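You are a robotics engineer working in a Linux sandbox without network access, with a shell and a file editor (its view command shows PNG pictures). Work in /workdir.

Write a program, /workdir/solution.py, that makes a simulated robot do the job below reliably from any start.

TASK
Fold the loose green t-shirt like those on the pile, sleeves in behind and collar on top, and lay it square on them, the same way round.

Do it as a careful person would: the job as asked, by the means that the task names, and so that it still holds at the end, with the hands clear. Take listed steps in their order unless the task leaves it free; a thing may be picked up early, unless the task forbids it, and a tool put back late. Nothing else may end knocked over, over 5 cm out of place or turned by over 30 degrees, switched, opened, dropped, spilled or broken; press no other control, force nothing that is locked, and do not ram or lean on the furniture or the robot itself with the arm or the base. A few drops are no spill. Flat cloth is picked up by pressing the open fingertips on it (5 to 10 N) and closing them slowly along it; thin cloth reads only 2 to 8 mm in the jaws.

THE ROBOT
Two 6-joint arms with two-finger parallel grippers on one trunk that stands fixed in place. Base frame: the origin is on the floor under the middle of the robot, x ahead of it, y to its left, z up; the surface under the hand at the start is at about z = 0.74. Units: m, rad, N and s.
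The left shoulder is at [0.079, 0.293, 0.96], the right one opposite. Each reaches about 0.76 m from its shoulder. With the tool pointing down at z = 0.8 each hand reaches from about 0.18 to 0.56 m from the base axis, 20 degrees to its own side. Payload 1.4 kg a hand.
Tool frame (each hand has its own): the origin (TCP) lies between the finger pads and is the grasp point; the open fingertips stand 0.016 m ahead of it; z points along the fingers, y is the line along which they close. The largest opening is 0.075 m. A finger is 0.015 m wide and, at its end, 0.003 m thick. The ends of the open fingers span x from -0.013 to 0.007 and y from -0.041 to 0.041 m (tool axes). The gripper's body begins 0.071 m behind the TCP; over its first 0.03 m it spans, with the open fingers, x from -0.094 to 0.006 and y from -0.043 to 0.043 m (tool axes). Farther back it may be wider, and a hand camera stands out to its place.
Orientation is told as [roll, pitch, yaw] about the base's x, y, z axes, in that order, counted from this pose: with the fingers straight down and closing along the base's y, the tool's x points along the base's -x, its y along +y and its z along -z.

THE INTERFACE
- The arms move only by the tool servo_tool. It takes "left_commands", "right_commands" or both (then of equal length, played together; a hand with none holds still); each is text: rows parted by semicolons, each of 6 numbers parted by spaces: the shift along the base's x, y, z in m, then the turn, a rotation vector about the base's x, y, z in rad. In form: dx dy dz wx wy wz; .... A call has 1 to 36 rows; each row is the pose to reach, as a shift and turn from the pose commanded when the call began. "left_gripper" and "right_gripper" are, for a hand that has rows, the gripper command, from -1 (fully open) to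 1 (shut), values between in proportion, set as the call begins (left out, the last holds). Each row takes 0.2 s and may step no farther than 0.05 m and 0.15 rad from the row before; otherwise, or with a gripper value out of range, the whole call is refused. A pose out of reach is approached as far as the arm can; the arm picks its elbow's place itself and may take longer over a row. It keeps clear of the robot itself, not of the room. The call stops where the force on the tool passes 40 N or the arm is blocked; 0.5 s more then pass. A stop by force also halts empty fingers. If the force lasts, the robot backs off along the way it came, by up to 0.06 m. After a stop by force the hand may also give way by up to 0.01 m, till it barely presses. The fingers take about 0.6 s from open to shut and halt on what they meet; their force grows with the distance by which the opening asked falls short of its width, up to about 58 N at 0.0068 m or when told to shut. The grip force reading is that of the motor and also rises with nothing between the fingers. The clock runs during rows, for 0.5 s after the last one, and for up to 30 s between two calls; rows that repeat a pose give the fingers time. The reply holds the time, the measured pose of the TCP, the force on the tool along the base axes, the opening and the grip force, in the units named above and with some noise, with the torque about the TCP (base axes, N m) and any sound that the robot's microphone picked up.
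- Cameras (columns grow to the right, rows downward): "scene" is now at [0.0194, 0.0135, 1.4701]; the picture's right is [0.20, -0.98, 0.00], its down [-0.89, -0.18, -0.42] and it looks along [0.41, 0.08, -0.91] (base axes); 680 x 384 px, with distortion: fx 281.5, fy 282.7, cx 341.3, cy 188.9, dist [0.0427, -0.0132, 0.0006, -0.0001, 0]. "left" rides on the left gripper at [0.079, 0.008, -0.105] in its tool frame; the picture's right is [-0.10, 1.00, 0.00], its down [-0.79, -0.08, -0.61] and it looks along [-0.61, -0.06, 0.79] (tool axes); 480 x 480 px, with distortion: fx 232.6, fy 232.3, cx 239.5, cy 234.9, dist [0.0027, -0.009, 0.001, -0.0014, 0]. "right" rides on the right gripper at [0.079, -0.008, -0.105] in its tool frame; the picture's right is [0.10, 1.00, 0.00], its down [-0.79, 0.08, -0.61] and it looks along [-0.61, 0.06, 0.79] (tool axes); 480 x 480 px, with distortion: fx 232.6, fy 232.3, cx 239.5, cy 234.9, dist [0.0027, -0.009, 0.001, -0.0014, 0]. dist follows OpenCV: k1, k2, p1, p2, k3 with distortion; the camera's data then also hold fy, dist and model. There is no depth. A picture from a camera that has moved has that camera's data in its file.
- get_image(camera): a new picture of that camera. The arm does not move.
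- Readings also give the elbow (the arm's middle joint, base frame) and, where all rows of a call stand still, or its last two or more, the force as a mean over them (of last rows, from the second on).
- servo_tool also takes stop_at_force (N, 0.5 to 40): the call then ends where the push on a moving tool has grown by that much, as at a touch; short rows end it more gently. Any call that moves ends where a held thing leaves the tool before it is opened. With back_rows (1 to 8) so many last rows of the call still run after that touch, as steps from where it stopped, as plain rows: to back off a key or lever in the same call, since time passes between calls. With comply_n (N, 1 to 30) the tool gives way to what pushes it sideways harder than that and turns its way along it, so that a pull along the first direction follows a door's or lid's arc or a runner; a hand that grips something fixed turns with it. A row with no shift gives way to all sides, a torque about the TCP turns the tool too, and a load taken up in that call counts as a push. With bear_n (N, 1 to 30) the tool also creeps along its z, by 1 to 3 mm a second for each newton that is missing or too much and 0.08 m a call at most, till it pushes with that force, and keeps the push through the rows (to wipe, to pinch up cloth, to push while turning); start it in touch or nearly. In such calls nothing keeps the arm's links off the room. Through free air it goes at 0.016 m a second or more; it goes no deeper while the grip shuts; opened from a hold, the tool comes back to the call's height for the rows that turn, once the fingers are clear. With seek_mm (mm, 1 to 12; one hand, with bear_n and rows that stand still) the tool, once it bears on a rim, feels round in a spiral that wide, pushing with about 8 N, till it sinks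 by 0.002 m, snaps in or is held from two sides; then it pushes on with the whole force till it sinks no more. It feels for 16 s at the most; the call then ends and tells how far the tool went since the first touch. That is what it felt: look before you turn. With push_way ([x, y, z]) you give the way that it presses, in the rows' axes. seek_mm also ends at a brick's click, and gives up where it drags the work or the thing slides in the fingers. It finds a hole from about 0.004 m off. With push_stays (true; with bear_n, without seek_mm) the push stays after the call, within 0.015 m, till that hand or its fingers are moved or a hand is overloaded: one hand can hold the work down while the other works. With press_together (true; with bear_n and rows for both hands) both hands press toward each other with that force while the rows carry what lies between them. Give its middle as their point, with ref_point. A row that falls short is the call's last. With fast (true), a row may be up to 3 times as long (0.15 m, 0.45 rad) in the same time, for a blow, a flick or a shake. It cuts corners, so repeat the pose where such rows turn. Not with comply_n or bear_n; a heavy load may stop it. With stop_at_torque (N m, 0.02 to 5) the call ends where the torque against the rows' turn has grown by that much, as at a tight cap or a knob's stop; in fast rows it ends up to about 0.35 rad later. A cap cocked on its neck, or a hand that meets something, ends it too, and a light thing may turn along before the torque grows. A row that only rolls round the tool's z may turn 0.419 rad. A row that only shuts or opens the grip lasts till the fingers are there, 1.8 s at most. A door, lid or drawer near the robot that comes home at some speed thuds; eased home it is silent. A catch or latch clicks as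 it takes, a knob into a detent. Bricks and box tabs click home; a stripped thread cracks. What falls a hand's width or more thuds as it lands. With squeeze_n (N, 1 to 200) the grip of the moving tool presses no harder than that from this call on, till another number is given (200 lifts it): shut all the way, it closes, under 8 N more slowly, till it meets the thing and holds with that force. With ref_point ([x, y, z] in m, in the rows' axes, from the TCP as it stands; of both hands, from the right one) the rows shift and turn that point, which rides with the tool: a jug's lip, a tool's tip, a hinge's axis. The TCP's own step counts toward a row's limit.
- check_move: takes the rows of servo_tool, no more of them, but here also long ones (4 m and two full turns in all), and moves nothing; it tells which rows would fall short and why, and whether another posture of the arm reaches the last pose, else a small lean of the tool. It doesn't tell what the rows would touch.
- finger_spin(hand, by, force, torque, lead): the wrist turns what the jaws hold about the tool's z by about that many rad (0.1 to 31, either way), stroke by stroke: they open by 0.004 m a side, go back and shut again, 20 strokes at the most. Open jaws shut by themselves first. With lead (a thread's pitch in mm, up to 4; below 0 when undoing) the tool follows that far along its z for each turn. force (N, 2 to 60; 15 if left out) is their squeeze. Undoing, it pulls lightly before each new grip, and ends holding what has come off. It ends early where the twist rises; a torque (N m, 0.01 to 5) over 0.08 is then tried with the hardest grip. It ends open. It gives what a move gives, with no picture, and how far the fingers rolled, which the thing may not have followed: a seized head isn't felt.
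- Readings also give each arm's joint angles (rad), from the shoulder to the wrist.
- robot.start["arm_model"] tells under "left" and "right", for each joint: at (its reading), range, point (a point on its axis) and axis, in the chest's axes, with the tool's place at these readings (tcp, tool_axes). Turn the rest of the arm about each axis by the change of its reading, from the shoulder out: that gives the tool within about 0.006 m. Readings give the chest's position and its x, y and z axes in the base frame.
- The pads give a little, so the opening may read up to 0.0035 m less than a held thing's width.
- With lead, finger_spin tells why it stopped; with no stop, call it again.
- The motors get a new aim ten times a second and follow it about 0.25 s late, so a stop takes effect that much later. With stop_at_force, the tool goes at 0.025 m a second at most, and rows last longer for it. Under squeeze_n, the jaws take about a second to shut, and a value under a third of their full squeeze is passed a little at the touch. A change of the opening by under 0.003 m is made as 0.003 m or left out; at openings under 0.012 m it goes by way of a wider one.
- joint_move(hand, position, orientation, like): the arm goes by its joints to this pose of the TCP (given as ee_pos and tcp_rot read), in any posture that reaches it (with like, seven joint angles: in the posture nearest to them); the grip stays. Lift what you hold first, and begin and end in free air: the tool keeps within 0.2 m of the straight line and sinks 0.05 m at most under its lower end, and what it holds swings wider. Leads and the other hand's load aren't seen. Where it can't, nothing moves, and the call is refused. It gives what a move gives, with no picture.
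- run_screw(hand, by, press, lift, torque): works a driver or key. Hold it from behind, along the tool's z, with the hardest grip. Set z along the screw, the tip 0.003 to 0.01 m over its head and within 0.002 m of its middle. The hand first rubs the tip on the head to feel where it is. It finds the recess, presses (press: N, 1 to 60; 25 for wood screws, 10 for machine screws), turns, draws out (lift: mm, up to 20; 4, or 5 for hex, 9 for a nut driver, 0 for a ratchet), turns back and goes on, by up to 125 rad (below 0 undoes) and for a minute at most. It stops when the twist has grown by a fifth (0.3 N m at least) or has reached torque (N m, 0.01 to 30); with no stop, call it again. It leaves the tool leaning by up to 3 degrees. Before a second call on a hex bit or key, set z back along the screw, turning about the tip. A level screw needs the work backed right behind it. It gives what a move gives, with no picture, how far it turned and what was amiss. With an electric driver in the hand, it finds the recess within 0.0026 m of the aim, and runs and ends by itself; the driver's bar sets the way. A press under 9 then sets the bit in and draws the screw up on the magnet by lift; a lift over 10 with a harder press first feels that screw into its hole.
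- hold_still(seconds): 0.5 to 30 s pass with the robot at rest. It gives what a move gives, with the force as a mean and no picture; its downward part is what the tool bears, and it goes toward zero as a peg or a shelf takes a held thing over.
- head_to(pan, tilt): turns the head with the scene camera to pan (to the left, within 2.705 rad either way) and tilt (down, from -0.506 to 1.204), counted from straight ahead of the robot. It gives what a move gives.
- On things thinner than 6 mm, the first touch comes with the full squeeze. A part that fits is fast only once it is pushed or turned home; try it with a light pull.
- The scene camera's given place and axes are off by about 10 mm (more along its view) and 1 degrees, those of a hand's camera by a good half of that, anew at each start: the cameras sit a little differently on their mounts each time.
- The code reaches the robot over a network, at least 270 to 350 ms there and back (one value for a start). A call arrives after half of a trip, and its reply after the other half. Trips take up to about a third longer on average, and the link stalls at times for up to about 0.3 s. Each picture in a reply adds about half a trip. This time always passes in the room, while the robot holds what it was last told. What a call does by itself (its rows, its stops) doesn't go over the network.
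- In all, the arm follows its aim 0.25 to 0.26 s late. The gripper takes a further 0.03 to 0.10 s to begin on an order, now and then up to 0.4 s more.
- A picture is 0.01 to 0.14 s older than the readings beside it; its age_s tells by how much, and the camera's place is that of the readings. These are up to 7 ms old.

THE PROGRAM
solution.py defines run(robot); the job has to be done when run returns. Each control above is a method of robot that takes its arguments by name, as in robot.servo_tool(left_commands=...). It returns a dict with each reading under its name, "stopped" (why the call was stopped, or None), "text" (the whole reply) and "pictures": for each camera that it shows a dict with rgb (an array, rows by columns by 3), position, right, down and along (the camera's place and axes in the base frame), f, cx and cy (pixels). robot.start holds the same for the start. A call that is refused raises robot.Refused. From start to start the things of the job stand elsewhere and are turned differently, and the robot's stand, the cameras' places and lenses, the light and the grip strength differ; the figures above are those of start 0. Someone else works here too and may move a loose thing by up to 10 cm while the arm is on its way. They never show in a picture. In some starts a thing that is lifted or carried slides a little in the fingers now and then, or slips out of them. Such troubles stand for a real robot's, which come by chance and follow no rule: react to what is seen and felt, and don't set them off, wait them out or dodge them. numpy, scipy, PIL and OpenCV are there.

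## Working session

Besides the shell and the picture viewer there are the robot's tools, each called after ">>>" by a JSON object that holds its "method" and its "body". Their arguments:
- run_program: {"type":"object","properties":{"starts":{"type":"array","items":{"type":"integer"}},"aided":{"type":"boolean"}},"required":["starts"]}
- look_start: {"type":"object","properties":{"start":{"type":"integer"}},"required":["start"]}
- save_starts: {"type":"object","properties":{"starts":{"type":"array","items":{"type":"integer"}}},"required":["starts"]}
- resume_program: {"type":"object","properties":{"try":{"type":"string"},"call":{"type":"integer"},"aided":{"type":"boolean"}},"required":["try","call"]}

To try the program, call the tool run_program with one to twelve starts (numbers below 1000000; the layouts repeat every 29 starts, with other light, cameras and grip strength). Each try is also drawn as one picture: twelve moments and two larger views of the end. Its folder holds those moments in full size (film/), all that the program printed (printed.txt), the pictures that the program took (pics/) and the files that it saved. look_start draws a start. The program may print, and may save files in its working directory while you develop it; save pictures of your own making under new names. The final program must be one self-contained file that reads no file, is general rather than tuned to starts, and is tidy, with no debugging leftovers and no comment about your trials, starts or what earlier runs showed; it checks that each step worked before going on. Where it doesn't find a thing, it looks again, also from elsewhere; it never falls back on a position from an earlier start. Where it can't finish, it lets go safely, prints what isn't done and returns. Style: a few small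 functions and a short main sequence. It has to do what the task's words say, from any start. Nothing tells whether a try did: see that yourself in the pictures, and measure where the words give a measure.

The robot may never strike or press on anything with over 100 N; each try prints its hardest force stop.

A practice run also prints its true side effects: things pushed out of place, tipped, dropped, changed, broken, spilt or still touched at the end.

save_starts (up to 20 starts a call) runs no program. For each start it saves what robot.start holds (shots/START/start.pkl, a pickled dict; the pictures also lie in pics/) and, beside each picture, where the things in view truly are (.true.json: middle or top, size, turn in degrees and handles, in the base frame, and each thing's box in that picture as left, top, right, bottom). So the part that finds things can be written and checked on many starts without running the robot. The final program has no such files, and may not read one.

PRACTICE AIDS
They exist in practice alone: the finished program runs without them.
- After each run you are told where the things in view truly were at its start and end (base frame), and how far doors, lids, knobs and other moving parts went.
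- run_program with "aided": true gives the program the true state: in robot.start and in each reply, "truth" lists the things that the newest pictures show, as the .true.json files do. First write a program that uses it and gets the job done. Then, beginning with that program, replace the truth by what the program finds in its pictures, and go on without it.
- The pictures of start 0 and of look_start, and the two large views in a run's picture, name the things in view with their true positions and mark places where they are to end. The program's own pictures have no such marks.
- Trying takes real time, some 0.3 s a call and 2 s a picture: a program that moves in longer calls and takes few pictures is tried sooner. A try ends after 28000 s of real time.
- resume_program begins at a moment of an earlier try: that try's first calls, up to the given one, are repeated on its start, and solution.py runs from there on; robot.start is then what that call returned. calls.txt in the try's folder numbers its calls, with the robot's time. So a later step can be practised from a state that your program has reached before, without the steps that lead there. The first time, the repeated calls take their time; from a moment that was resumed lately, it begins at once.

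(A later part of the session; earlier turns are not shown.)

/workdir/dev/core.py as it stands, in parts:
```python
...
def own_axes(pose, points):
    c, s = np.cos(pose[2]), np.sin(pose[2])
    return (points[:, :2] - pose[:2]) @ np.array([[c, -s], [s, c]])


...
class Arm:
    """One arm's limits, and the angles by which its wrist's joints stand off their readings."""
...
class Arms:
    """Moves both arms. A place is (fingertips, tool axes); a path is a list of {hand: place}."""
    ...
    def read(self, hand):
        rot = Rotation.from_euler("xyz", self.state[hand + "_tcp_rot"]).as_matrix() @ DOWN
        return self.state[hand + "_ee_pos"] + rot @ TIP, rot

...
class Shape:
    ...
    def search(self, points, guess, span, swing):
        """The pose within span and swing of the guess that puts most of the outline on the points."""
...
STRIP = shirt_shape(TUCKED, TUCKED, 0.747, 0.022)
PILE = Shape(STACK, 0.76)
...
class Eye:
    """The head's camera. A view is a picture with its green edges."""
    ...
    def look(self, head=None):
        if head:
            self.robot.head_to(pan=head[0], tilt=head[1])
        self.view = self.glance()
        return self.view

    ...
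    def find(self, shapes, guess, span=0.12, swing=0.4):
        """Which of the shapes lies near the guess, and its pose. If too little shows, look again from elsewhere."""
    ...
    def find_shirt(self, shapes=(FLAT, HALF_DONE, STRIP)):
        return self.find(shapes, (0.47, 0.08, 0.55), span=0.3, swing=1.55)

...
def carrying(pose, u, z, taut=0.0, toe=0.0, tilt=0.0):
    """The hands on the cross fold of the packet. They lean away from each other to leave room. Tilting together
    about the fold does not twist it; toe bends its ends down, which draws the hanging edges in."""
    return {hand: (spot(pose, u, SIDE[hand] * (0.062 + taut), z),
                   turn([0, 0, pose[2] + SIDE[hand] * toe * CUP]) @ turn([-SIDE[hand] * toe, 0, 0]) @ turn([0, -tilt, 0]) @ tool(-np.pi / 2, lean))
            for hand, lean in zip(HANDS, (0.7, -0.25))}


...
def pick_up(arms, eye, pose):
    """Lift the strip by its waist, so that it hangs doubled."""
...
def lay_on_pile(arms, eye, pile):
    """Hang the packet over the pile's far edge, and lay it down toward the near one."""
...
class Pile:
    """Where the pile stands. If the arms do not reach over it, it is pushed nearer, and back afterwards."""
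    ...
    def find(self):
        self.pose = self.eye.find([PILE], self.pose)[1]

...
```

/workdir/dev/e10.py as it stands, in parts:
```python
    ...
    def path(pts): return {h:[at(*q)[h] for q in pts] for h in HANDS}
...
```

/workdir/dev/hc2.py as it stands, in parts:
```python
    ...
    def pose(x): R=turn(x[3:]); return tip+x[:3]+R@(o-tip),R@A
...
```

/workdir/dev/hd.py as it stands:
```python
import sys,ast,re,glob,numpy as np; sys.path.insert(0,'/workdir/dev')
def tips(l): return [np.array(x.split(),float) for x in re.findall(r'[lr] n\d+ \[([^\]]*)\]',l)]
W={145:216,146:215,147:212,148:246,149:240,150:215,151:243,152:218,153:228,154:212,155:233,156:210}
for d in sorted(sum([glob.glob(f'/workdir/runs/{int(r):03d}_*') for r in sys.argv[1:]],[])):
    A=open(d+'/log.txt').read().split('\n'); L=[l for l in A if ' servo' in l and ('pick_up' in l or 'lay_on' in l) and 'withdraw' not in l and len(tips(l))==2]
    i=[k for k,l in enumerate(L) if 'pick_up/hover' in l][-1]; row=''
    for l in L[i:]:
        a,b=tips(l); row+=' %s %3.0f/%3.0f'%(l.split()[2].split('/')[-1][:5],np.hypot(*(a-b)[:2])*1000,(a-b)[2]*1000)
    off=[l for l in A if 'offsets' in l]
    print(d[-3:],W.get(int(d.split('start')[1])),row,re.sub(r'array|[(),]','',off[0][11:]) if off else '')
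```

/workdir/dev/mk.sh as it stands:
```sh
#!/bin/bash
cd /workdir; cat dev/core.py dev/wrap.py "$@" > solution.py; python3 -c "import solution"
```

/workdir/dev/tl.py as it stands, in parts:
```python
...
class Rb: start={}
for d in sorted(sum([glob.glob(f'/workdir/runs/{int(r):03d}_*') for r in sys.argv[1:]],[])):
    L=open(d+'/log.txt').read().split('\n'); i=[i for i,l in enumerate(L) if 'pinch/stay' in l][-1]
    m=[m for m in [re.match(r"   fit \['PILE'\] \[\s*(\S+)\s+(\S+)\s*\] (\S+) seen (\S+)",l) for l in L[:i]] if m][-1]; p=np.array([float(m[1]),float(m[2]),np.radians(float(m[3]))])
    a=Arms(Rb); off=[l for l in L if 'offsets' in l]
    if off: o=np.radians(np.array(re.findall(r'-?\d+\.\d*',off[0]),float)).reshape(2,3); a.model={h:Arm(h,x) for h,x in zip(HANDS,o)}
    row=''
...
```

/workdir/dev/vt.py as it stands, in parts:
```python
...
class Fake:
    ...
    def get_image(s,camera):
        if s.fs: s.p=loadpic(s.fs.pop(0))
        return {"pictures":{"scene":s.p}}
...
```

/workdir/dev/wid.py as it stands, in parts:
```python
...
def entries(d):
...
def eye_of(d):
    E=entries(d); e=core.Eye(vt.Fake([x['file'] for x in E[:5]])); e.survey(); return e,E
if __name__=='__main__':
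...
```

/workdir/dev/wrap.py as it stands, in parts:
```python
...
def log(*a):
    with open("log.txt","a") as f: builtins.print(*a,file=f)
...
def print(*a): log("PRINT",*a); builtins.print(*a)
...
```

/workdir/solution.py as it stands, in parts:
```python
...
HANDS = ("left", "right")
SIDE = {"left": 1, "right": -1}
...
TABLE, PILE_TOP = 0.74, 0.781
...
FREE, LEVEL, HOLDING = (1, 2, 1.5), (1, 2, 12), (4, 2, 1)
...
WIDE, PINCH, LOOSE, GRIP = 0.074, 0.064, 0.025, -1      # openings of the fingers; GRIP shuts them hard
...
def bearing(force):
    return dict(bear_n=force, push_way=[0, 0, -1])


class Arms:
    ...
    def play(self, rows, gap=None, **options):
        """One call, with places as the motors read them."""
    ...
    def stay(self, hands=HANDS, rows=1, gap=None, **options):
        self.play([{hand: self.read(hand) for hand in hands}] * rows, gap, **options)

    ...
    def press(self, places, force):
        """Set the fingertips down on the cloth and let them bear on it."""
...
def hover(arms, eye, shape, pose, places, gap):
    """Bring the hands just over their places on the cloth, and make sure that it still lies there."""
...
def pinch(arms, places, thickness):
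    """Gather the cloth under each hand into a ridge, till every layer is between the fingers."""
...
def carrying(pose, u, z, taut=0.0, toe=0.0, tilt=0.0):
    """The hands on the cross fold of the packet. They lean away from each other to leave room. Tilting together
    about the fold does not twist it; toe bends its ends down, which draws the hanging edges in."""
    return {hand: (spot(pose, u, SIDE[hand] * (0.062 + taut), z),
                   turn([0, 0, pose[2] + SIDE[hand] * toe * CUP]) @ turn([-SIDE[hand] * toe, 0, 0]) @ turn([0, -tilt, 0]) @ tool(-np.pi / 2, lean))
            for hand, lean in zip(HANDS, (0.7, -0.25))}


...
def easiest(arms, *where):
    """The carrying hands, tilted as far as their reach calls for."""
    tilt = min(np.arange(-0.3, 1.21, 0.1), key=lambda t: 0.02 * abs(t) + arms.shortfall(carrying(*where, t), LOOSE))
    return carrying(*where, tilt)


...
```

View /workdir/dev/m.png

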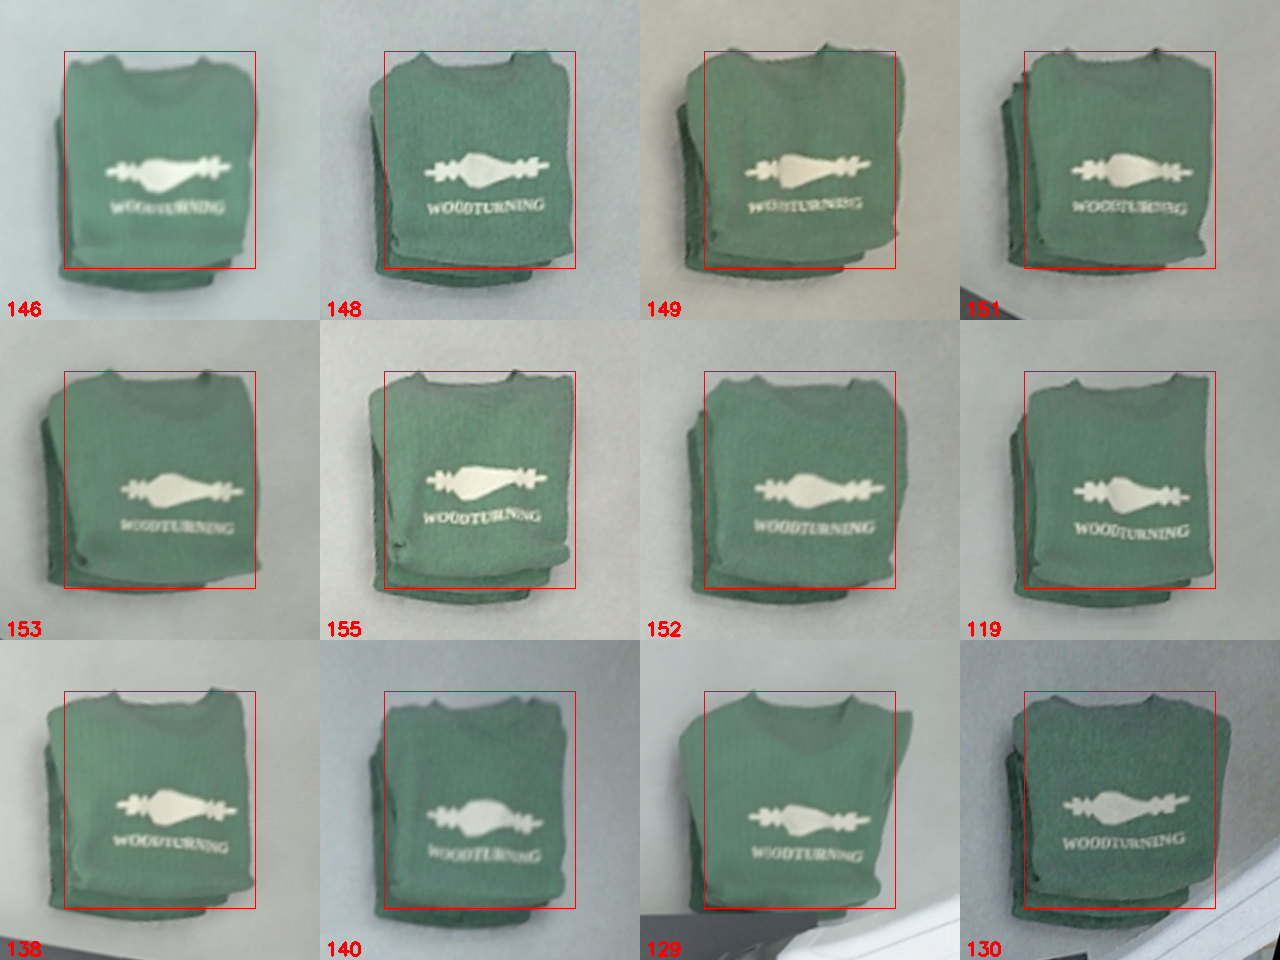

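```bash
cd /workdir/dev; sed -i 's/^W=.*/W={(40,145):216,(40,146):215,(40,147):212,(40,148):246,(40,149):240,(40,150):215,(40,151):243,(40,152):218,(40,153):228,(40,154):212,(40,155):233,(40,156):210,(41,146):214,(41,148):224,(41,149):243,(41,151):207,(41,153):228,(41,155):227,(41,152):225,(41,119):200,(41,138):219,(41,140):203,(41,129):258,(41,130):240}/; s/W.get(int(d.split(.start.)\[1\]))/W.get((int(d.split("\/")[-1][:3]),int(d.split("start")[1])))/' hd.py; python3 hd.py 41; python3 tl.py 41 | cut -c1-4,8-; for s in 129 149 119; do grep "pick_up\|lay_on" ../runs/041_start$s/log.txt | grep servo | cut -c1-230; done; python3 hw.py 41 146 148 149 151 153 155 152 119 138 140 129 130
```

```text
119 200  hover 124/ -6 press 128/ -7 stay 119/ -5 stay 107/ -5 pick_ 124/-12 lay_o 110/-11 lay_o 140/ -4 stay 143/ -7 [[-1.3  0.9 -3.2] [ 2.3  0.1 -0.1]]
129 258  hover 137/ 14 press 135/ 16 stay 125/ 16 stay 118/ 17 pick_ 134/ 20 lay_o 108/ 23 lay_o 117/ 10 stay 118/  9 [[-1.1  2.   3.3] [-5.7  0.  -4.7]]
130 240  hover 126/ -2 press 125/ -6 stay 113/ -2 stay 102/ -2 pick_ 122/ -9 lay_o 114/-10 lay_o 141/  3 stay 143/  3 [[-1.4  0.5 -0.8] [-1.3 -0.9  1.1]]
138 219  hover 127/ -2 press 125/ -3 stay 115/  1 stay 106/  2 pick_ 126/ -4 lay_o 117/ -7 lay_o 137/  4 stay 141/  1 [[ 2.8 -0.9  0.6] [-5.9 -1.7  1.1]]
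140 203  hover 123/ -1 press 120/ -1 stay 113/  2 stay 102/  3 pick_ 120/ -2 lay_o 112/ -5 lay_o 136/  5 stay 139/  1 [[-1.2  0.8 -0. ] [-1.4  0.1  1.7]]
146 214  hover 131/ -3 press 130/ -3 stay 121/  1 stay 111/  0 pick_ 127/ -2 lay_o 110/ -2 lay_o 135/ -2 stay 138/ -4 [[ 1.2  1.2 -1.1] [ 0.8 -1.2 -1.9]]
148 224  hover 128/-11 press 127/ -9 stay 116/ -5 stay 105/ -6 pick_ 126/-14 lay_o 108/-19 lay_o 144/-10 stay 146/-11 [[-1.6  0.7 -4.2] [ 1.8 -0.1 -0. ]]
149 243  hover 123/ -7 press 125/ -9 stay 116/ -5 stay 107/ -4 pick_ 124/ -4 lay_o 108/ -6 lay_o 129/ -2 stay 131/ -5 [[-1.  -1.5 -1.6] [ 1.6 -1.8 -1.3]]
151 207  hover 136/  6 press 133/  2 stay 125/  7 stay 115/  8 pick_ 131/ 17 lay_o 103/ 10 lay_o 111/ -3 stay 115/ -7 [[-1.  -0.7  0.4] [ 0.6  0.9 -6.2]]
152 225  hover 119/  2 press 118/  3 stay 110/  6 stay  99/  7 pick_ 120/  8 lay_o 107/  8 lay_o 124/ 10 stay 123/ 12 [[-1.6 -1.4  2.3] [-0.4 -2.  -0.4]]
153 228  hover 130/  0 press 127/  7 stay 115/  9 stay 103/  8 pick_ 128/  6 lay_o 117/  2 lay_o 133/ 11 stay 135/ 11 [[2.3 0.4 2.3] [-4.4 -0.8  0.7]]
155 227  hover 127/  7 press 130/ 11 stay 121/ 13 stay 111/ 13 pick_ 130/ 20 lay_o 102/ 22 lay_o 116/  8 stay 119/  7 [[ 2.8 -1.   3.3] [ 0.2 -0.9 -4.1]]
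119  [ 0.42 -0.34  0.03]  | t 1.2 L  0  -4  -0 R  0   0   0 | t 0.9 L -0  -3   0 R  0   0   0 | t 0.2 L -0  -4   1 R  0   0   0 | t 0.0 L -0  -3   0 R  0   0   0
129  [ 0.31 -0.4  -0.  ]  | t 1.0 L -0  -4   0 R  0   0   0 | t 0.6 L -1  -5   1 R  0   0   0 | t 0.0 L -0  -2   0 R  0   0   0 | t-0.2 L -1  -2   1 R  0   0   0
130  [ 0.36 -0.36 -0.11]  | t 1.1 L  0  -3   0 R  0   0   0 | t 0.8 L -0  -2   0 R  0   0   0 | t 0.1 L -0  -4   1 R  0   0   0 | t 0.0 L  0   0   0 R  0   0   0
138  [ 0.35 -0.37  0.18]  | t 1.0 L -0  -3  -0 R  0   0   0 | t 0.6 L -0  -3   0 R  0   0   0 | t 0.0 L  0   0   0 R  0   0   0 | t 0.0 L -0  -1   0 R  0   0   0
140  [ 0.41 -0.35 -0.02]  | t 1.2 L  0  -4  -0 R  0   0   0 | t 0.9 L -0  -3   0 R  0   0   0 | t 0.2 L -0  -4   1 R  0   0   0 | t 0.0 L -0  -3   0 R  0   0   0
146  [ 0.44 -0.32 -0.06]  | t 1.1 L  0  -4   0 R  0   0   0 | t 0.8 L -0  -3   0 R  0   0   0 | t 0.2 L -0  -2   0 R  0   0   0 | t 0.0 L  0   0   0 R  0   0   0
148  [ 0.42 -0.34  0.03]  | t 1.2 L  0  -5  -0 R  0   0   0 | t 0.9 L -0  -4   0 R  0   0   0 | t 0.3 L -0  -2   0 R  0   0   0 | t 0.0 L -1  -5   1 R  0   0   0
149  [ 0.42 -0.35  0.09]  | t 1.2 L -0  -4  -1 R  0   0   0 | t 0.9 L -0  -3   0 R  0   0   0 | t 0.2 L -0  -4   1 R  0   0   0 | t 0.0 L -1  -5   1 R  0   0   0
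151  [ 0.35 -0.34  0.35]  | t 0.7 L -0  -2   0 R  0   0   0 | t 0.5 L  0   0   0 R  0   0   0 | t 0.2 L  0   0   0 R  0   0   0 | t-0.1 L  0   0   0 R  0   0   0
152  [ 0.42 -0.33  0.23]  | t 1.0 L -0  -4  -0 R  0   0   0 | t 0.6 L -1  -4   0 R  0   0   0 | t 0.1 L  0   0   0 R  0   0   0 | t 0.0 L -0  -1   0 R  0   0   0
153  [ 0.39 -0.35  0.35]  | t 0.9 L -1  -4  -0 R  0   0   0 | t 0.5 L -0  -1   0 R  0   0   0 | t 0.1 L  0   0   0 R -0  -1  -0 | t 0.0 L -1   0  -0 R  0   0   0
155  [ 0.4 -0.3  0.1]  | t 0.6 L -0  -5   1 R  0   0   0 | t 0.3 L -0  -3   1 R  0   0   0 | t 0.0 L  0   0   0 R  0   0   0 | t 0.0 L  0   0   0 R  0   0   0
63 servo pick_up/hover t=165.9  | l n20 [0.418 0.078 0.789] e[-1  3  3] w[0 0 0] F[0.3, 0.2, 1.6] gap 0.0646 | r n20 [ 0.489 -0.039  0.775] e[-1  1  2] w[0 0 0] F[-0.8, 0.1, 0.6] gap 0.0649
65 servo pick_up/pinch/press t=168.2  | l n4 [0.418 0.072 0.768] e[-1 -3  0] w[0 0 0] F[-0.5, 1.1, 1.4] gap 0.0646 | r n4 [ 0.491 -0.041  0.752] e[ 0 -1 -3] w[0 0 0] F[1.9, 1.1, 0.5] gap 0.0649
66 servo pick_up/pinch/press/stay t=170.2  | l n6 [0.424 0.066 0.76 ] e[ 6 -6 -8] w[-2 -2 -1] F[-2.2, 1.5, 9.3] gap 0.0646 | r n6 [ 0.491 -0.04   0.744] e[ 0  1 -8] w[1 0 0] F[-2.9, -2.9, 8.1] gap 0.0649
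67 servo pick_up/pinch/stay t=176.1  | l n1 [0.427 0.063 0.76 ] e[ 4 -3  0] w[-1 -1  0] F[-3.2, 1.4, 10.0] gap 0.0076 | r n1 [ 0.492 -0.036  0.743] e[ 1  4 -1] w[1 0 0] F[-0.6, -1.1, 10.5] gap 0.0084
68 servo pick_up t=179.9  | l n14 [0.409 0.076 1.041] e[-10   9 -13] w[2 3 2] F[1.0, -1.2, -1.2] gap 0.0074 | r n14 [ 0.486 -0.034  1.021] e[ -2  -5 -12] w[-3  0  0] F[4.8, 1.6, 1.4] gap 0.0079
69 servo lay_on_pile t=183.9  | l n15 [ 0.399 -0.349  1.06 ] e[ 2 -1  3] w[0 0 0] F[-1.3, 3.1, -0.1] gap 0.0073 | r n15 [ 0.431 -0.452  1.037] e[ 1 -2 -1] w[0 0 0] F[-0.9, 1.5, -0.5] gap 0.0077
71 servo lay_on_pile t=189.9  | l n22 [ 0.202 -0.34   0.823] e[ 2 -5  8] w[-2 -1 -1] F[-1.4, 2.3, 2.5] gap 0.0071 | r n22 [ 0.231 -0.453  0.813] e[0 5 4] w[ 1 -1  0] F[1.2, -1.3, 0.7] gap 0.0052
72 servo lay_on_pile/stay t=191.2  | l n1 [ 0.2   -0.34   0.821] e[-2  0 -2] w[0 0 0] F[2.5, -2.9, 4.4] gap 0.0262 | r n1 [ 0.229 -0.454  0.812] e[-1 -1  0] w[0 0 0] F[0.6, -1.6, -0.3] gap 0.0262
73 servo lay_on_pile/withdraw t=197.3  | l n26 [0.268 0.57  0.914] e[-1  6 -7] w[-1  1  0] F[-0.9, -2.8, -1.4] gap 0.0262 | r n26 [ 0.264 -0.608  0.948] e[ 1 -3 -3] w[-1  0  0] F[-1.2, 2.6, -0.7] gap 0.0262
62 servo pick_up/hover t=169.1  | l n20 [0.432 0.081 0.771] e[-3 -2  1] w[0 0 0] F[0.2, 0.1, 0.9] gap 0.0653 | r n20 [ 0.487 -0.029  0.778] e[-1  1  1] w[0 0 0] F[-4.7, -1.3, 0.4] gap 0.0644
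64 servo pick_up/pinch/press t=171.1  | l n3 [0.435 0.084 0.751] e[ 0  2 -1] w[0 0 0] F[-2.2, 1.5, 1.8] gap 0.0653 | r n3 [ 0.488 -0.029  0.76 ] e[0 0 1] w[0 0 0] F[-0.7, 0.2, 0.0] gap 0.0644
65 servo pick_up/pinch/press/stay t=173.2  | l n6 [0.439 0.079 0.742] e[ 5 -5 -9] w[-2 -1 -1] F[-2.7, 2.6, 7.8] gap 0.0653 | r n6 [ 0.487 -0.027  0.747] e[ -1   2 -13] w[1 0 0] F[-1.6, -0.4, 6.7] gap 0.0643
66 servo pick_up/pinch/stay t=179.0  | l n1 [0.444 0.074 0.742] e[ 5 -4 -1] w[-1 -1  0] F[-1.4, 1.0, 9.9] gap 0.0082 | r n1 [ 0.488 -0.023  0.746] e[ 1  4 -2] w[2 0 0] F[-1.5, -2.1, 9.8] gap 0.0075
67 servo pick_up t=182.5  | l n13 [0.431 0.084 1.02 ] e[-10   9 -12] w[2 3 1] F[0.1, 0.6, -2.4] gap 0.0077 | r n13 [ 0.484 -0.028  1.024] e[  0  -6 -17] w[-4  0  0] F[0.5, -0.2, -0.7] gap 0.0073
68 servo lay_on_pile t=186.3  | l n14 [ 0.531 -0.283  1.036] e[2 0 2] w[0 0 0] F[-2.1, 3.5, -0.5] gap 0.0075 | r n14 [ 0.531 -0.391  1.042] e[ 1 -2  3] w[0 0 0] F[-0.9, -0.2, 0.9] gap 0.007
70 servo lay_on_pile t=192.3  | l n22 [ 0.333 -0.288  0.807] e[ 1 -6  9] w[-2 -1  0] F[-0.6, 1.0, 2.6] gap 0.0071 | r n22 [ 0.338 -0.417  0.809] e[0 3 3] w[ 1 -1  0] F[2.5, -0.6, -0.3] gap 0.0066
71 servo lay_on_pile/stay t=193.6  | l n1 [ 0.331 -0.286  0.804] e[-2  2 -4] w[0 0 0] F[0.5, -0.2, 0.3] gap 0.0262 | r n1 [ 0.337 -0.417  0.809] e[-1  0  0] w[-1  0  0] F[2.0, -1.3, -0.3] gap 0.0265
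72 servo lay_on_pile/withdraw t=199.3  | l n24 [0.268 0.545 0.916] e[ 0  3 -5] w[-1  1  0] F[-1.5, -2.6, -1.1] gap 0.0262 | r n24 [ 0.257 -0.621  0.949] e[ 0 -3 -1] w[0 0 0] F[-2.2, 1.9, -0.4] gap 0.0265
55 servo pick_up/hover t=147.9  | l n20 [0.426 0.084 0.768] e[0 0 0] w[0 0 0] F[0.3, 0.1, 1.4] gap 0.065 | r n20 [ 0.482 -0.027  0.774] e[-1  1  0] w[ 0  0 -1] F[-0.5, 0.3, 1.6] gap 0.065
57 servo pick_up/pinch/press t=149.8  | l n3 [0.426 0.085 0.75 ] e[-1  1  0] w[0 0 0] F[-1.8, -0.5, 1.0] gap 0.065 | r n3 [ 0.485 -0.029  0.757] e[ 2 -1  1] w[0 0 0] F[-5.1, -2.3, 0.2] gap 0.065
58 servo pick_up/pinch/press/stay t=151.8  | l n6 [0.431 0.079 0.74 ] e[  5  -6 -10] w[-2 -1 -1] F[-3.6, 2.7, 10.0] gap 0.065 | r n6 [ 0.483 -0.028  0.745] e[ -1   2 -12] w[1 0 0] F[-3.9, -2.2, 6.8] gap 0.065
59 servo pick_up/pinch/stay t=157.7  | l n1 [0.437 0.074 0.74 ] e[ 6 -4  0] w[-1 -2  0] F[-3.4, 1.6, 9.8] gap 0.0078 | r n1 [ 0.482 -0.023  0.745] e[-1  4 -1] w[2 1 0] F[3.1, 0.3, 9.9] gap 0.0068
60 servo pick_up t=161.2  | l n13 [0.425 0.084 1.012] e[ -9   8 -15] w[1 3 2] F[-0.2, 0.6, -1.3] gap 0.0073 | r n13 [ 0.478 -0.028  1.024] e[  0  -8 -14] w[-3  0 -1] F[-0.6, 0.4, 0.2] gap 0.0065
61 servo lay_on_pile t=164.9  | l n14 [ 0.534 -0.282  1.031] e[-1  3  4] w[0 0 0] F[-2.2, 3.5, -0.7] gap 0.0073 | r n14 [ 0.525 -0.392  1.042] e[-1  0  3] w[0 0 0] F[-1.2, 0.3, 0.5] gap 0.0062
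63 servo lay_on_pile t=170.7  | l n22 [ 0.335 -0.271  0.801] e[ 3 -6  6] w[-1 -1  0] F[0.2, -0.5, 0.9] gap 0.007 | r n22 [ 0.333 -0.411  0.805] e[5 3 2] w[ 1 -1  0] F[0.7, -1.3, 0.3] gap 0.006
64 servo lay_on_pile/stay t=171.9  | l n1 [ 0.334 -0.269  0.798] e[-1  1 -3] w[0 0 0] F[1.5, -0.4, 0.2] gap 0.026 | r n1 [ 0.332 -0.412  0.805] e[-1 -1  0] w[0 0 0] F[-2.3, 0.7, 0.6] gap 0.026
65 servo lay_on_pile/withdraw t=177.6  | l n24 [0.274 0.54  0.919] e[-3  0 -2] w[-1  0  0] F[-2.5, -3.4, -0.7] gap 0.026 | r n24 [ 0.248 -0.62   0.95 ] e[ 0 -1  0] w[-1  0 -1] F[-0.8, 0.9, -0.8] gap 0.026
```

View /workdir/dev/m1.png

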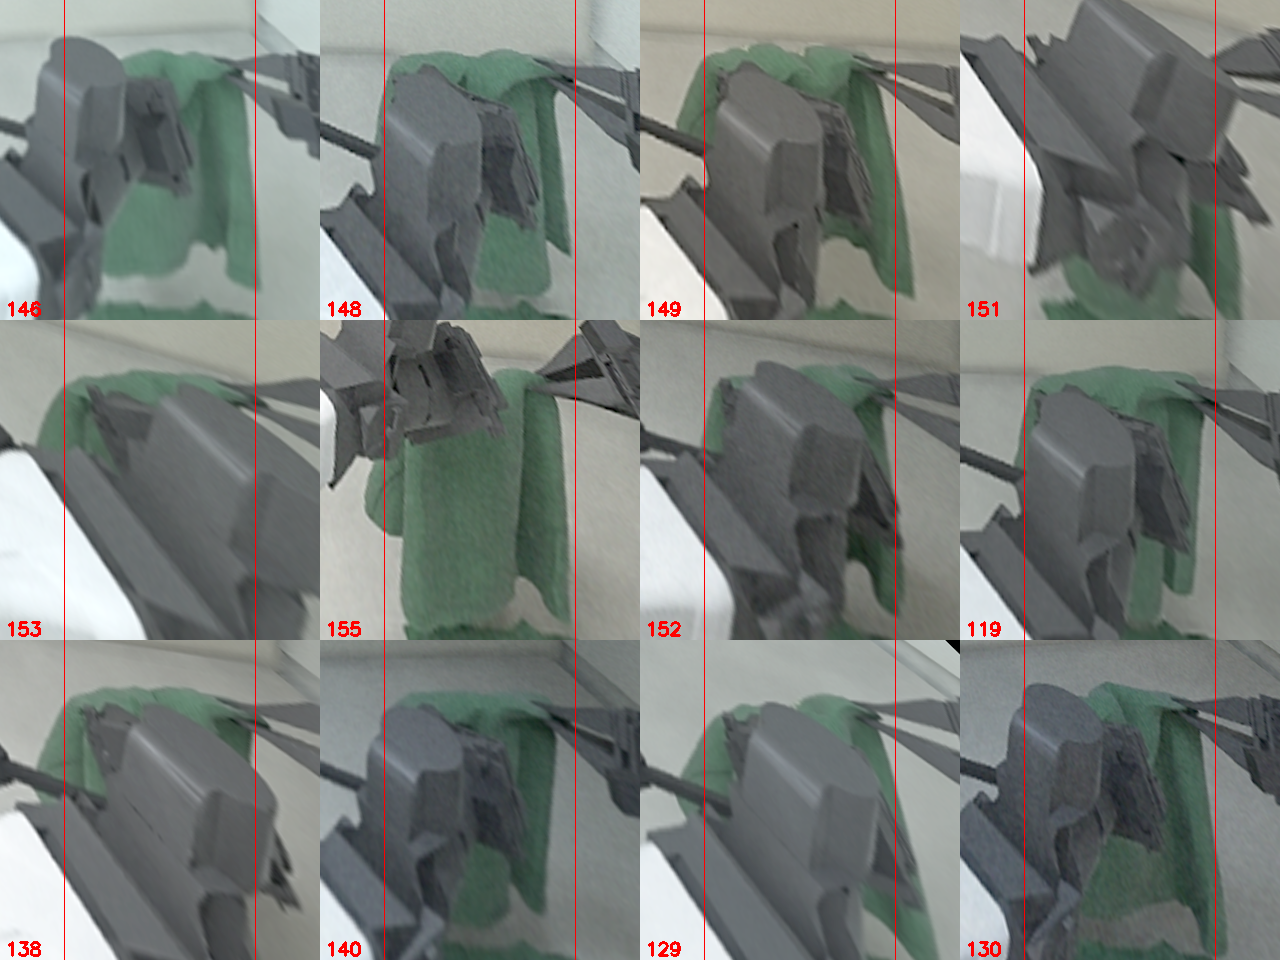

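```bash
cd /workdir/dev; cat > mkres.py <<'E'
"""mkres.py runs...: states at the moment before the pick-up -> states.py"""
import sys,re,glob,numpy as np; sys.path.insert(0,'/workdir/dev'); import wid
S={}
for d in sorted(sum([glob.glob(f'/workdir/runs/{int(r):03d}_*') for r in sys.argv[1:]],[])):
    L=open(d+'/log.txt').read().split('\n'); i=[k for k,l in enumerate(L) if 'pick_up/hover' in l][0]
    w=[l for l in L[:i] if ' servo' in l][-1]; n=int(w.split()[0]); t=float(re.search(r't=(\S+)',w)[1])
    m=[m for m in [re.match(r"   fit \['PILE'\] \[\s*(\S+)\s+(\S+)\s*\] (\S+) seen (\S+)",l) for l in L[:i]] if m][-1]
    o=np.radians(np.array(re.findall(r'-?\d+\.\d*',[l for l in L if 'offsets' in l][0]),float)).round(5).tolist()
    e,_=wid.eye_of(d); tip=np.array(re.search(r'l n\d+ \[([^\]]*)\]',w)[1].split(),float)
    S[d.split('/')[-1]]=(t,tip.tolist(),o,e.mount.round(5).tolist(),[float(m[1]),float(m[2]),round(float(np.radians(float(m[3]))),4)]); print(d.split('/')[-1],n,t)
open('/workdir/dev/states.py','w').write('STATES='+repr(S)+'''
def resumed(robot):
    arms,eye=Arms(robot),Eye(robot)
    name=min(STATES,key=lambda k:abs(STATES[k][0]-robot.start["time_s"])+50*np.linalg.norm(arms.read("left")[0]-STATES[k][1])); t,_,o,m,p=STATES[name]; log("resumed",name); log("   offsets",np.degrees(o).round(1).tolist()); log("   mount",m)
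    arms.model={"left":Arm("left",o[:3]),"right":Arm("right",o[3:])}; eye.mount=np.array(m); pile=Pile(arms,eye,np.array(p))
    eye.look(); pile.find(); _,pose=eye.find_shirt([STRIP])
    pick_up(arms,eye,pose)
    try: lay_on_pile(arms,eye,pile)
    except Trouble as e: log("PRINT",e)
    after(arms,eye,pile)
def after(*a): pass
core_run=resumed
''')
E
python3 mkres.py 41; head -3 ../runs/041_start149/calls.txt | cut -c1-200; sed -n 58,63p ../runs/041_start149/calls.txt | cut -c1-100
python3 - <<'E'
s=open('/workdir/dev/wid.py').read()
s=s.replace("    E=entries(d); e=core.Eye(","""    m=[l for l in open(d+'/log.txt') if l.startswith('   mount')]
    if m: e=core.Eye(None); e.mount=np.array(ast.literal_eval(m[0][9:])); return e,entries(d)
    E=entries(d); e=core.Eye(""")
open('/workdir/dev/wid.py','w').write(s)
E
cat > var.py <<'E'
_move=Arms.move
def move(s,path,*a,**k):
    f=traceback.extract_stack()[-2].name
    if f=="pick_up": s.robot.get_image(camera="right")
    _move(s,path,*a,**k)
    if f=="pick_up" or f=="lay_on_pile" and len(path)==1:
        s.robot.get_image(camera="right"); s.robot.get_image(camera="left")
Arms.move=move
E
./mk.sh dev/states.py dev/var.py
```

```text
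041_start119 53 142.1
041_start129 61 160.0
041_start130 62 170.4
041_start138 54 145.8
041_start140 53 146.9
041_start146 53 142.5
041_start148 53 148.2
041_start149 60 162.8
041_start151 60 160.1
041_start152 53 145.0
041_start153 61 161.6
041_start155 53 142.0
1 3.8 s servo_tool
2 5.5 s head_to
3 5.8 s get_image
58 160.9 s servo_tool
59 161.2 s get_image
60 162.8 s servo_tool
61 163.2 s get_image
62 169.1 s servo_tool
63 169.4 s get_image
```

>>> {"method": "resume_program", "body": {"try": "041_start149", "call": 60, "aided": true}}

```text
start 149: the program ran to its end; ended at 207 s after 18 calls; force stops 0; side effects: shirt pile was pushed out of place; picture: runs/042_start149/film.png
truly, at the start (base frame, m): green t-shirt middle [0.513, -0.018, 0.742], its own corners (two of the hem, then the upper outer ends) [[0.248, 0.156, 0.742], [0.259, -0.208, 0.743], [0.648, -0.288, 0.743], [0.631, 0.26, 0.743]], the middle of its top edge [0.737, -0.011, 0.742], 100% lying open
truly, at the end (base frame, m): green t-shirt middle [0.42, -0.346, 0.798], its own corners (two of the hem, then the upper outer ends) [[0.53, -0.258, 0.783], [0.529, -0.401, 0.798], [0.484, -0.321, 0.79], [0.458, -0.356, 0.786]], the middle of its top edge [0.534, -0.332, 0.781], 27% lying open; folded green t-shirt middle [0.416, -0.345, 0.771], turned -86.0 degrees; folded green t-shirt middle [0.408, -0.344, 0.75], turned -88.0 degrees
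```

>>> {"method": "resume_program", "body": {"try": "041_start129", "call": 61, "aided": true}}

```text
start 129: the program ran to its end; ended at 200 s after 18 calls; force stops 0; side effects: shirt pile was pushed out of place; picture: runs/043_start129/film.png
truly, at the start (base frame, m): green t-shirt middle [0.475, -0.047, 0.742], its own corners (two of the hem, then the upper outer ends) [[0.182, 0.076, 0.742], [0.26, -0.281, 0.743], [0.657, -0.288, 0.743], [0.54, 0.248, 0.743]], the middle of its top edge [0.694, 0.0, 0.742], 100% lying open; folded green t-shirt middle [0.288, -0.448, 0.771], turned -90.0 degrees; folded green t-shirt middle [0.282, -0.443, 0.75], turned -93.0 degrees
truly, at the end (base frame, m): green t-shirt middle [0.304, -0.391, 0.796], its own corners (two of the hem, then the upper outer ends) [[0.377, -0.337, 0.785], [0.418, -0.48, 0.792], [0.374, -0.35, 0.802], [0.354, -0.377, 0.797]], the middle of its top edge [0.426, -0.411, 0.783], 28% lying open; folded green t-shirt middle [0.307, -0.399, 0.771], turned -91.0 degrees; folded green t-shirt middle [0.299, -0.395, 0.75], turned -93.0 degrees
```

>>> {"method": "resume_program", "body": {"try": "041_start119", "call": 53, "aided": true}}

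```text
start 119: the program ran to its end; ended at 184 s after 18 calls; force stops 0; side effects: none; picture: runs/044_start119/film.png
truly, at the start (base frame, m): green t-shirt middle [0.448, 0.156, 0.742], its own corners (two of the hem, then the upper outer ends) [[0.181, 0.327, 0.742], [0.197, -0.037, 0.743], [0.587, -0.112, 0.743], [0.563, 0.436, 0.743]], the middle of its top edge [0.672, 0.166, 0.742], 100% lying open; folded green t-shirt middle [0.418, -0.345, 0.771], turned -89.0 degrees; folded green t-shirt middle [0.412, -0.339, 0.75], turned -91.0 degrees
truly, at the end (base frame, m): green t-shirt middle [0.417, -0.344, 0.796], its own corners (two of the hem, then the upper outer ends) [[0.514, -0.293, 0.792], [0.532, -0.364, 0.793], [0.459, -0.309, 0.799], [0.483, -0.34, 0.792]], the middle of its top edge [0.536, -0.358, 0.793], 27% lying open; folded green t-shirt middle [0.418, -0.345, 0.771], turned -89.0 degrees; folded green t-shirt middle [0.412, -0.339, 0.75], turned -91.0 degrees
```

```bash
ls /workdir/runs | tail -4; ls /workdir/runs/042*/pics
```

```text
041_start155
042_start149
043_start129
044_start119
083_scene.json
083_scene.png
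085_scene.json
085_scene.png
090_right.json
090_right.png
092_right.json
092_right.png
093_left.json
093_left.png
095_right.json
095_right.png
096_left.json
096_left.png
098_scene.json
098_scene.png
103_scene.json
103_scene.png
```

```bash
cd /workdir/dev; cat > hp.py <<'E'
import sys,glob,cv2,numpy as np
rows=[]
for r in sys.argv[1:]:
    d=glob.glob(f'/workdir/runs/{int(r):03d}_*')[0]; F=sorted(f for f in glob.glob(d+'/pics/*t.png') if '/000_' not in f)
    T=[(255*(cv2.resize(cv2.imread(f)[40:400,60:420],(300,300))/255.)**0.6).astype(np.uint8) for f in F[-5:]]
    cv2.putText(T[0],d.split('/')[-1],(5,20),0,0.6,(0,0,255),2); rows.append(np.hstack(T))
cv2.imwrite('m1.png',np.vstack(rows))
E
python3 hp.py 42 43 44; python3 end.py 42 149; python3 end.py 43 129;python3 end.py 44 119; python3 st.py 42 43 44
```

```text
149 c (   4   -1  17) top 47 neck ( 119    5   0) hem ( 120   79   2) ( 109  -64  17) slv -33 | v@-80  114/-102 @0  119/-107 @75  118/-110 far 124
129 c (  -3    8  15) top 43 neck ( 119  -10   2) hem (  69   63   4) ( 112  -79  11) slv -27 | v@-80  118/ -93 @0  123/-100 @75  138/-111 far 123
119 c (  -1    1  15) top 40 neck ( 118  -15  12) hem (  97   50  11) ( 114  -21  12) slv -31 | v@-80  118/-102 @0  121/-102 @75  118/ -98 far 127
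042/149 gap 8.0 6.5 | ov  96 hem  81 nk  -6 | ov  30 hem 106 nk  -3 u: nk 162 slv 112 141 hem 140 145 z: nk 65 hem 17 43 | ov  33 hem 143 nk   5
043/129 gap 6.8 6.2 | ov 108 hem  72 nk -26 | ov  24 hem 124 nk -26 u: nk 136 slv 105 123 hem 116 117 z: nk 44 hem 32 26 | ov  27 hem 142 nk -10
044/119 gap 7.3 8.6 | ov 113 hem  64 nk -14 | ov  34 hem  70 nk -18 u: nk 146 slv 107 126 hem 110 132 z: nk 60 hem 34 43 | ov  31 hem  71 nk -15
```

View /workdir/dev/m1.png

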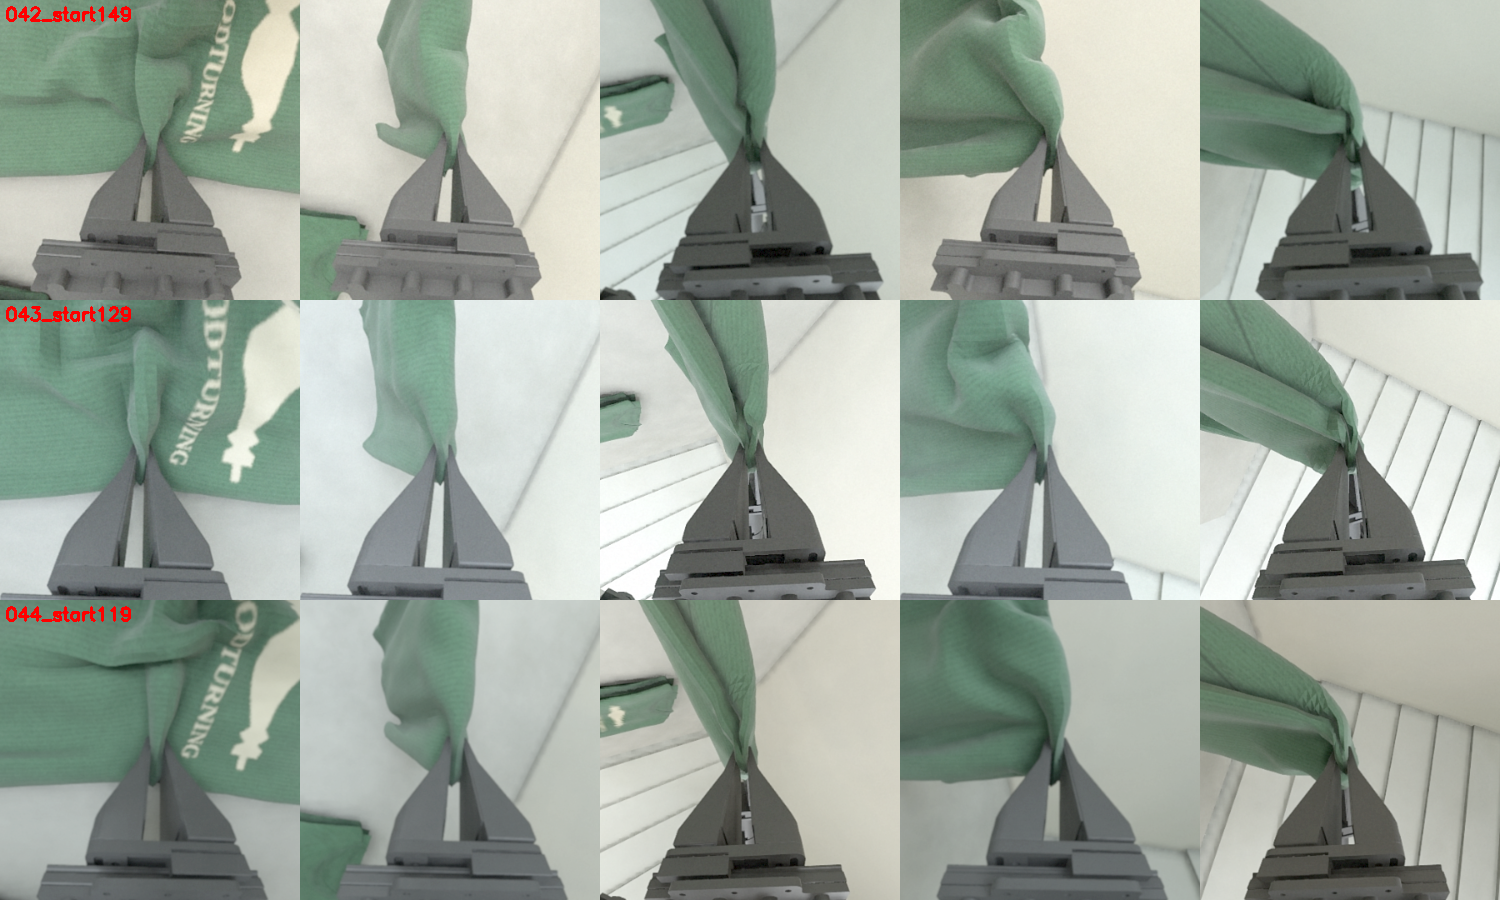

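```bash
cd /workdir/dev; cat > sg.py <<'E'
import sys,ast,re,glob,numpy as np; sys.path.insert(0,'/workdir/dev'); import core
for r in sys.argv[1:]:
    d=glob.glob(f'/workdir/runs/{int(r):03d}_*')[0]; L=open(d+'/log.txt').read().split('\n'); out=[]; new=True; var=[l for l in L if l.startswith('VAR')]
    for l in L:
        m=re.match(r"   fit \['(STRIP|PILE)'\] \[\s*(\S+)\s+(\S+)\s*\] (\S+) seen (\S+)",l)
        if m and m[1]=='STRIP': sp=float(m[4])
        if m and m[1]=='PILE': pp=float(m[4])
    h=sp
    for l in L:
        if ' servo' in l:
            new=True
            if 'lay_on' in l: h=pp
        if l.startswith('   truth') and new:
            new=False; t=ast.literal_eval(l[9:]); o=core.own_axes(np.array([0,0,np.radians(h)]),np.array(t['own_corners']))*1000
            out.append('%3.0f/%3.0f'%(o[2,1]-o[3,1],o[0,1]-o[1,1]))
    print(d.split('/')[-1],'  '.join(out),*var)
E
python3 sg.py 42 43 44
```

```text
042_start149  96/ 68   96/ 68   96/ 81   34/121   29/106   32/142
043_start129 107/ 56  107/ 56  108/ 72   32/137   24/124   27/143
044_start119 113/ 49  113/ 49  113/ 64   41/ 78   33/ 73   32/ 72
```

```bash
cd /workdir/dev; cat > v0.py <<'E'
P=dict(lift=[[(0.04,-0.01,0.125),(0.13,-0.01,0.25),(0.22,-0.01,0.25),(0.3,-0.01,0.25)]],step=0.03,out=(0,0),force=8,grip=0.0,toe0=0.0)
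def pick_up(arms, eye, pose):
    places = carrying(pose, 0, TABLE + 0.005,P['grip'],P['toe0'])
    hover(arms, eye, STRIP, pose, places, PINCH)
    if P['out']==(0,0): pinch(arms, places, 0.0045)
    else:
        v=np.array([-np.sin(pose[2]),np.cos(pose[2]),0])
        arms.press(places,P['force'])
        arms.play([{h:(arms.read(h)[0]+SIDE[h]*o*v*k,arms.read(h)[1]) for h,o in zip(HANDS,P['out'])} for k in (0.33,0.67,1)],**bearing(P['force']))
        arms.stay(gap=GRIP,**bearing(P['force']))
    arms.robot.get_image(camera="right")
    for call in P['lift']:
        arms.move([easiest(arms, pose, 0, TABLE + z, taut, toe) for z, taut, toe in call], step=P['step'], costs=HOLDING)
        arms.robot.get_image(camera="right")
E
cat > v.sh <<'E'
#!/bin/bash
cd /workdir/dev; printf '%s\nlog("VAR",%s)\n' "$1" "$(python3 -c 'import sys;print(repr(sys.argv[1]))' "$1")" | sed 's/^log(/def variant(n): log(/' > var.py; ./mk.sh dev/states.py dev/v0.py dev/var.py
E
chmod +x v.sh; ./v.sh "P.update(lift=[[(0.04,-0.02,0.2),(0.13,-0.018,0.3),(0.3,-0.018,0.3)]])"; tail -3 ../solution.py
```

```text
        arms.robot.get_image(camera="right")
P.update(lift=[[(0.04,-0.02,0.2),(0.13,-0.018,0.3),(0.3,-0.018,0.3)]])
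def variant(n): log("VAR",'P.update(lift=[[(0.04,-0.02,0.2),(0.13,-0.018,0.3),(0.3,-0.018,0.3)]])')
```

>>> {"method": "resume_program", "body": {"try": "041_start149", "call": 60, "aided": true}}

```text
start 149: the program ran to its end; ended at 205 s after 15 calls; force stops 0; side effects: shirt pile was pushed out of place; picture: runs/045_start149/film.png
truly, at the start (base frame, m): green t-shirt middle [0.513, -0.018, 0.742], its own corners (two of the hem, then the upper outer ends) [[0.248, 0.156, 0.742], [0.259, -0.208, 0.743], [0.648, -0.288, 0.743], [0.631, 0.26, 0.743]], the middle of its top edge [0.737, -0.011, 0.742], 100% lying open
truly, at the end (base frame, m): green t-shirt middle [0.416, -0.34, 0.797], its own corners (two of the hem, then the upper outer ends) [[0.53, -0.25, 0.782], [0.53, -0.395, 0.792], [0.469, -0.304, 0.8], [0.454, -0.342, 0.787]], the middle of its top edge [0.532, -0.322, 0.782], 27% lying open; folded green t-shirt middle [0.416, -0.345, 0.771], turned -86.0 degrees; folded green t-shirt middle [0.407, -0.344, 0.75], turned -88.0 degrees
```

>>> {"method": "resume_program", "body": {"try": "041_start129", "call": 61, "aided": true}}

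```text
start 129: the program ran to its end; ended at 204 s after 15 calls; force stops 0; side effects: shirt pile was pushed out of place; picture: runs/046_start129/film.png
truly, at the start (base frame, m): green t-shirt middle [0.475, -0.047, 0.742], its own corners (two of the hem, then the upper outer ends) [[0.182, 0.076, 0.742], [0.26, -0.281, 0.743], [0.657, -0.288, 0.743], [0.54, 0.248, 0.743]], the middle of its top edge [0.694, 0.0, 0.742], 100% lying open; folded green t-shirt middle [0.288, -0.448, 0.771], turned -90.0 degrees; folded green t-shirt middle [0.282, -0.443, 0.75], turned -93.0 degrees
truly, at the end (base frame, m): green t-shirt middle [0.304, -0.398, 0.795], its own corners (two of the hem, then the upper outer ends) [[0.381, -0.367, 0.791], [0.414, -0.497, 0.781], [0.381, -0.365, 0.794], [0.359, -0.406, 0.791]], the middle of its top edge [0.425, -0.413, 0.783], 28% lying open; folded green t-shirt middle [0.307, -0.399, 0.771], turned -91.0 degrees; folded green t-shirt middle [0.299, -0.395, 0.75], turned -93.0 degrees
```

```bash
cd /workdir/dev; cat > ev.sh <<'E'
#!/bin/bash
cd /workdir/dev; for r in "$@"; do s=$(ls -d ../runs/$(printf %03d $r)_* | sed 's/.*start//'); python3 sg.py $r; python3 end.py $r $s | sed 's/.*top/      top/'; cp m.png m_$r.png; done
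python3 - "$@" <<'P'
import sys,cv2,numpy as np,os
T=[cv2.putText(cv2.imread(f'm_{r}.png')[:320,:320].copy(),r,(250,315),0,0.6,(0,0,255),2) for r in sys.argv[1:]]
for r in sys.argv[1:]: os.remove(f'm_{r}.png')
while len(T)%4: T.append(T[0]*0)
cv2.imwrite('m.png',np.vstack([np.hstack(T[i:i+4]) for i in range(0,len(T),4)]))
P
E
chmod +x ev.sh; ./ev.sh 45 46
```

```text
045_start149  96/ 68   96/ 68   95/ 80   38/111   35/105   36/144 VAR P.update(lift=[[(0.04,-0.02,0.2),(0.13,-0.018,0.3),(0.3,-0.018,0.3)]])
      top 41 neck ( 117   15   1) hem ( 120   87   1) ( 110  -58  11) slv -37 | v@-80  115/-103 @0  121/-103 @75  130/-102 far 124
046_start129 107/ 56  107/ 56  107/ 69   47/118   41/110   41/130 VAR P.update(lift=[[(0.04,-0.02,0.2),(0.13,-0.018,0.3),(0.3,-0.018,0.3)]])
      top 44 neck ( 118  -12   2) hem (  73   33  10) ( 109  -96   0) slv -41 | v@-80  118/ -89 @0  122/-107 @75  128/-118 far 119
```

```bash
cd /workdir/dev; python3 - <<'E'
s=open('core.py').read()
s=s.replace("SIDE[hand] * (0.062 + taut)","SIDE[hand] * (HOLD + taut)").replace("zip(HANDS, (0.7, -0.25))}","zip(HANDS, LEANS)}").replace("CUP = 0\n","CUP, HOLD, LEANS = 0, 0.062, (0.7, -0.25)\n")
open('core.py','w').write(s)
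E
sed -i 's# dev/states.py dev/v0.py# $2 dev/v0.py#' v.sh
python3 - <<'E'
s=open('/workdir/dev/v0.py').read()
s=s.replace('''    arms.robot.get_image(camera="right")
    for call''','''    for call''')
open('/workdir/dev/v0.py','w').write(s)
E
./v.sh "HOLD,LEANS=0.05,(0.72,-0.35); P.update(lift=[[(0.04,-0.014,0.125),(0.13,-0.014,0.25),(0.3,-0.014,0.25)]]); LANDING=[(u,z,t+0.002*(t<0),toe*0.8) for u,z,t,toe in LANDING]"; tail -2 ../solution.py
```

```text
HOLD,LEANS=0.05,(0.72,-0.35); P.update(lift=[[(0.04,-0.014,0.125),(0.13,-0.014,0.25),(0.3,-0.014,0.25)]]); LANDING=[(u,z,t+0.002*(t<0),toe*0.8) for u,z,t,toe in LANDING]
def variant(n): log("VAR",'HOLD,LEANS=0.05,(0.72,-0.35); P.update(lift=[[(0.04,-0.014,0.125),(0.13,-0.014,0.25),(0.3,-0.014,0.25)]]); LANDING=[(u,z,t+0.002*(t<0),toe*0.8) for u,z,t,toe in LANDING]')
```

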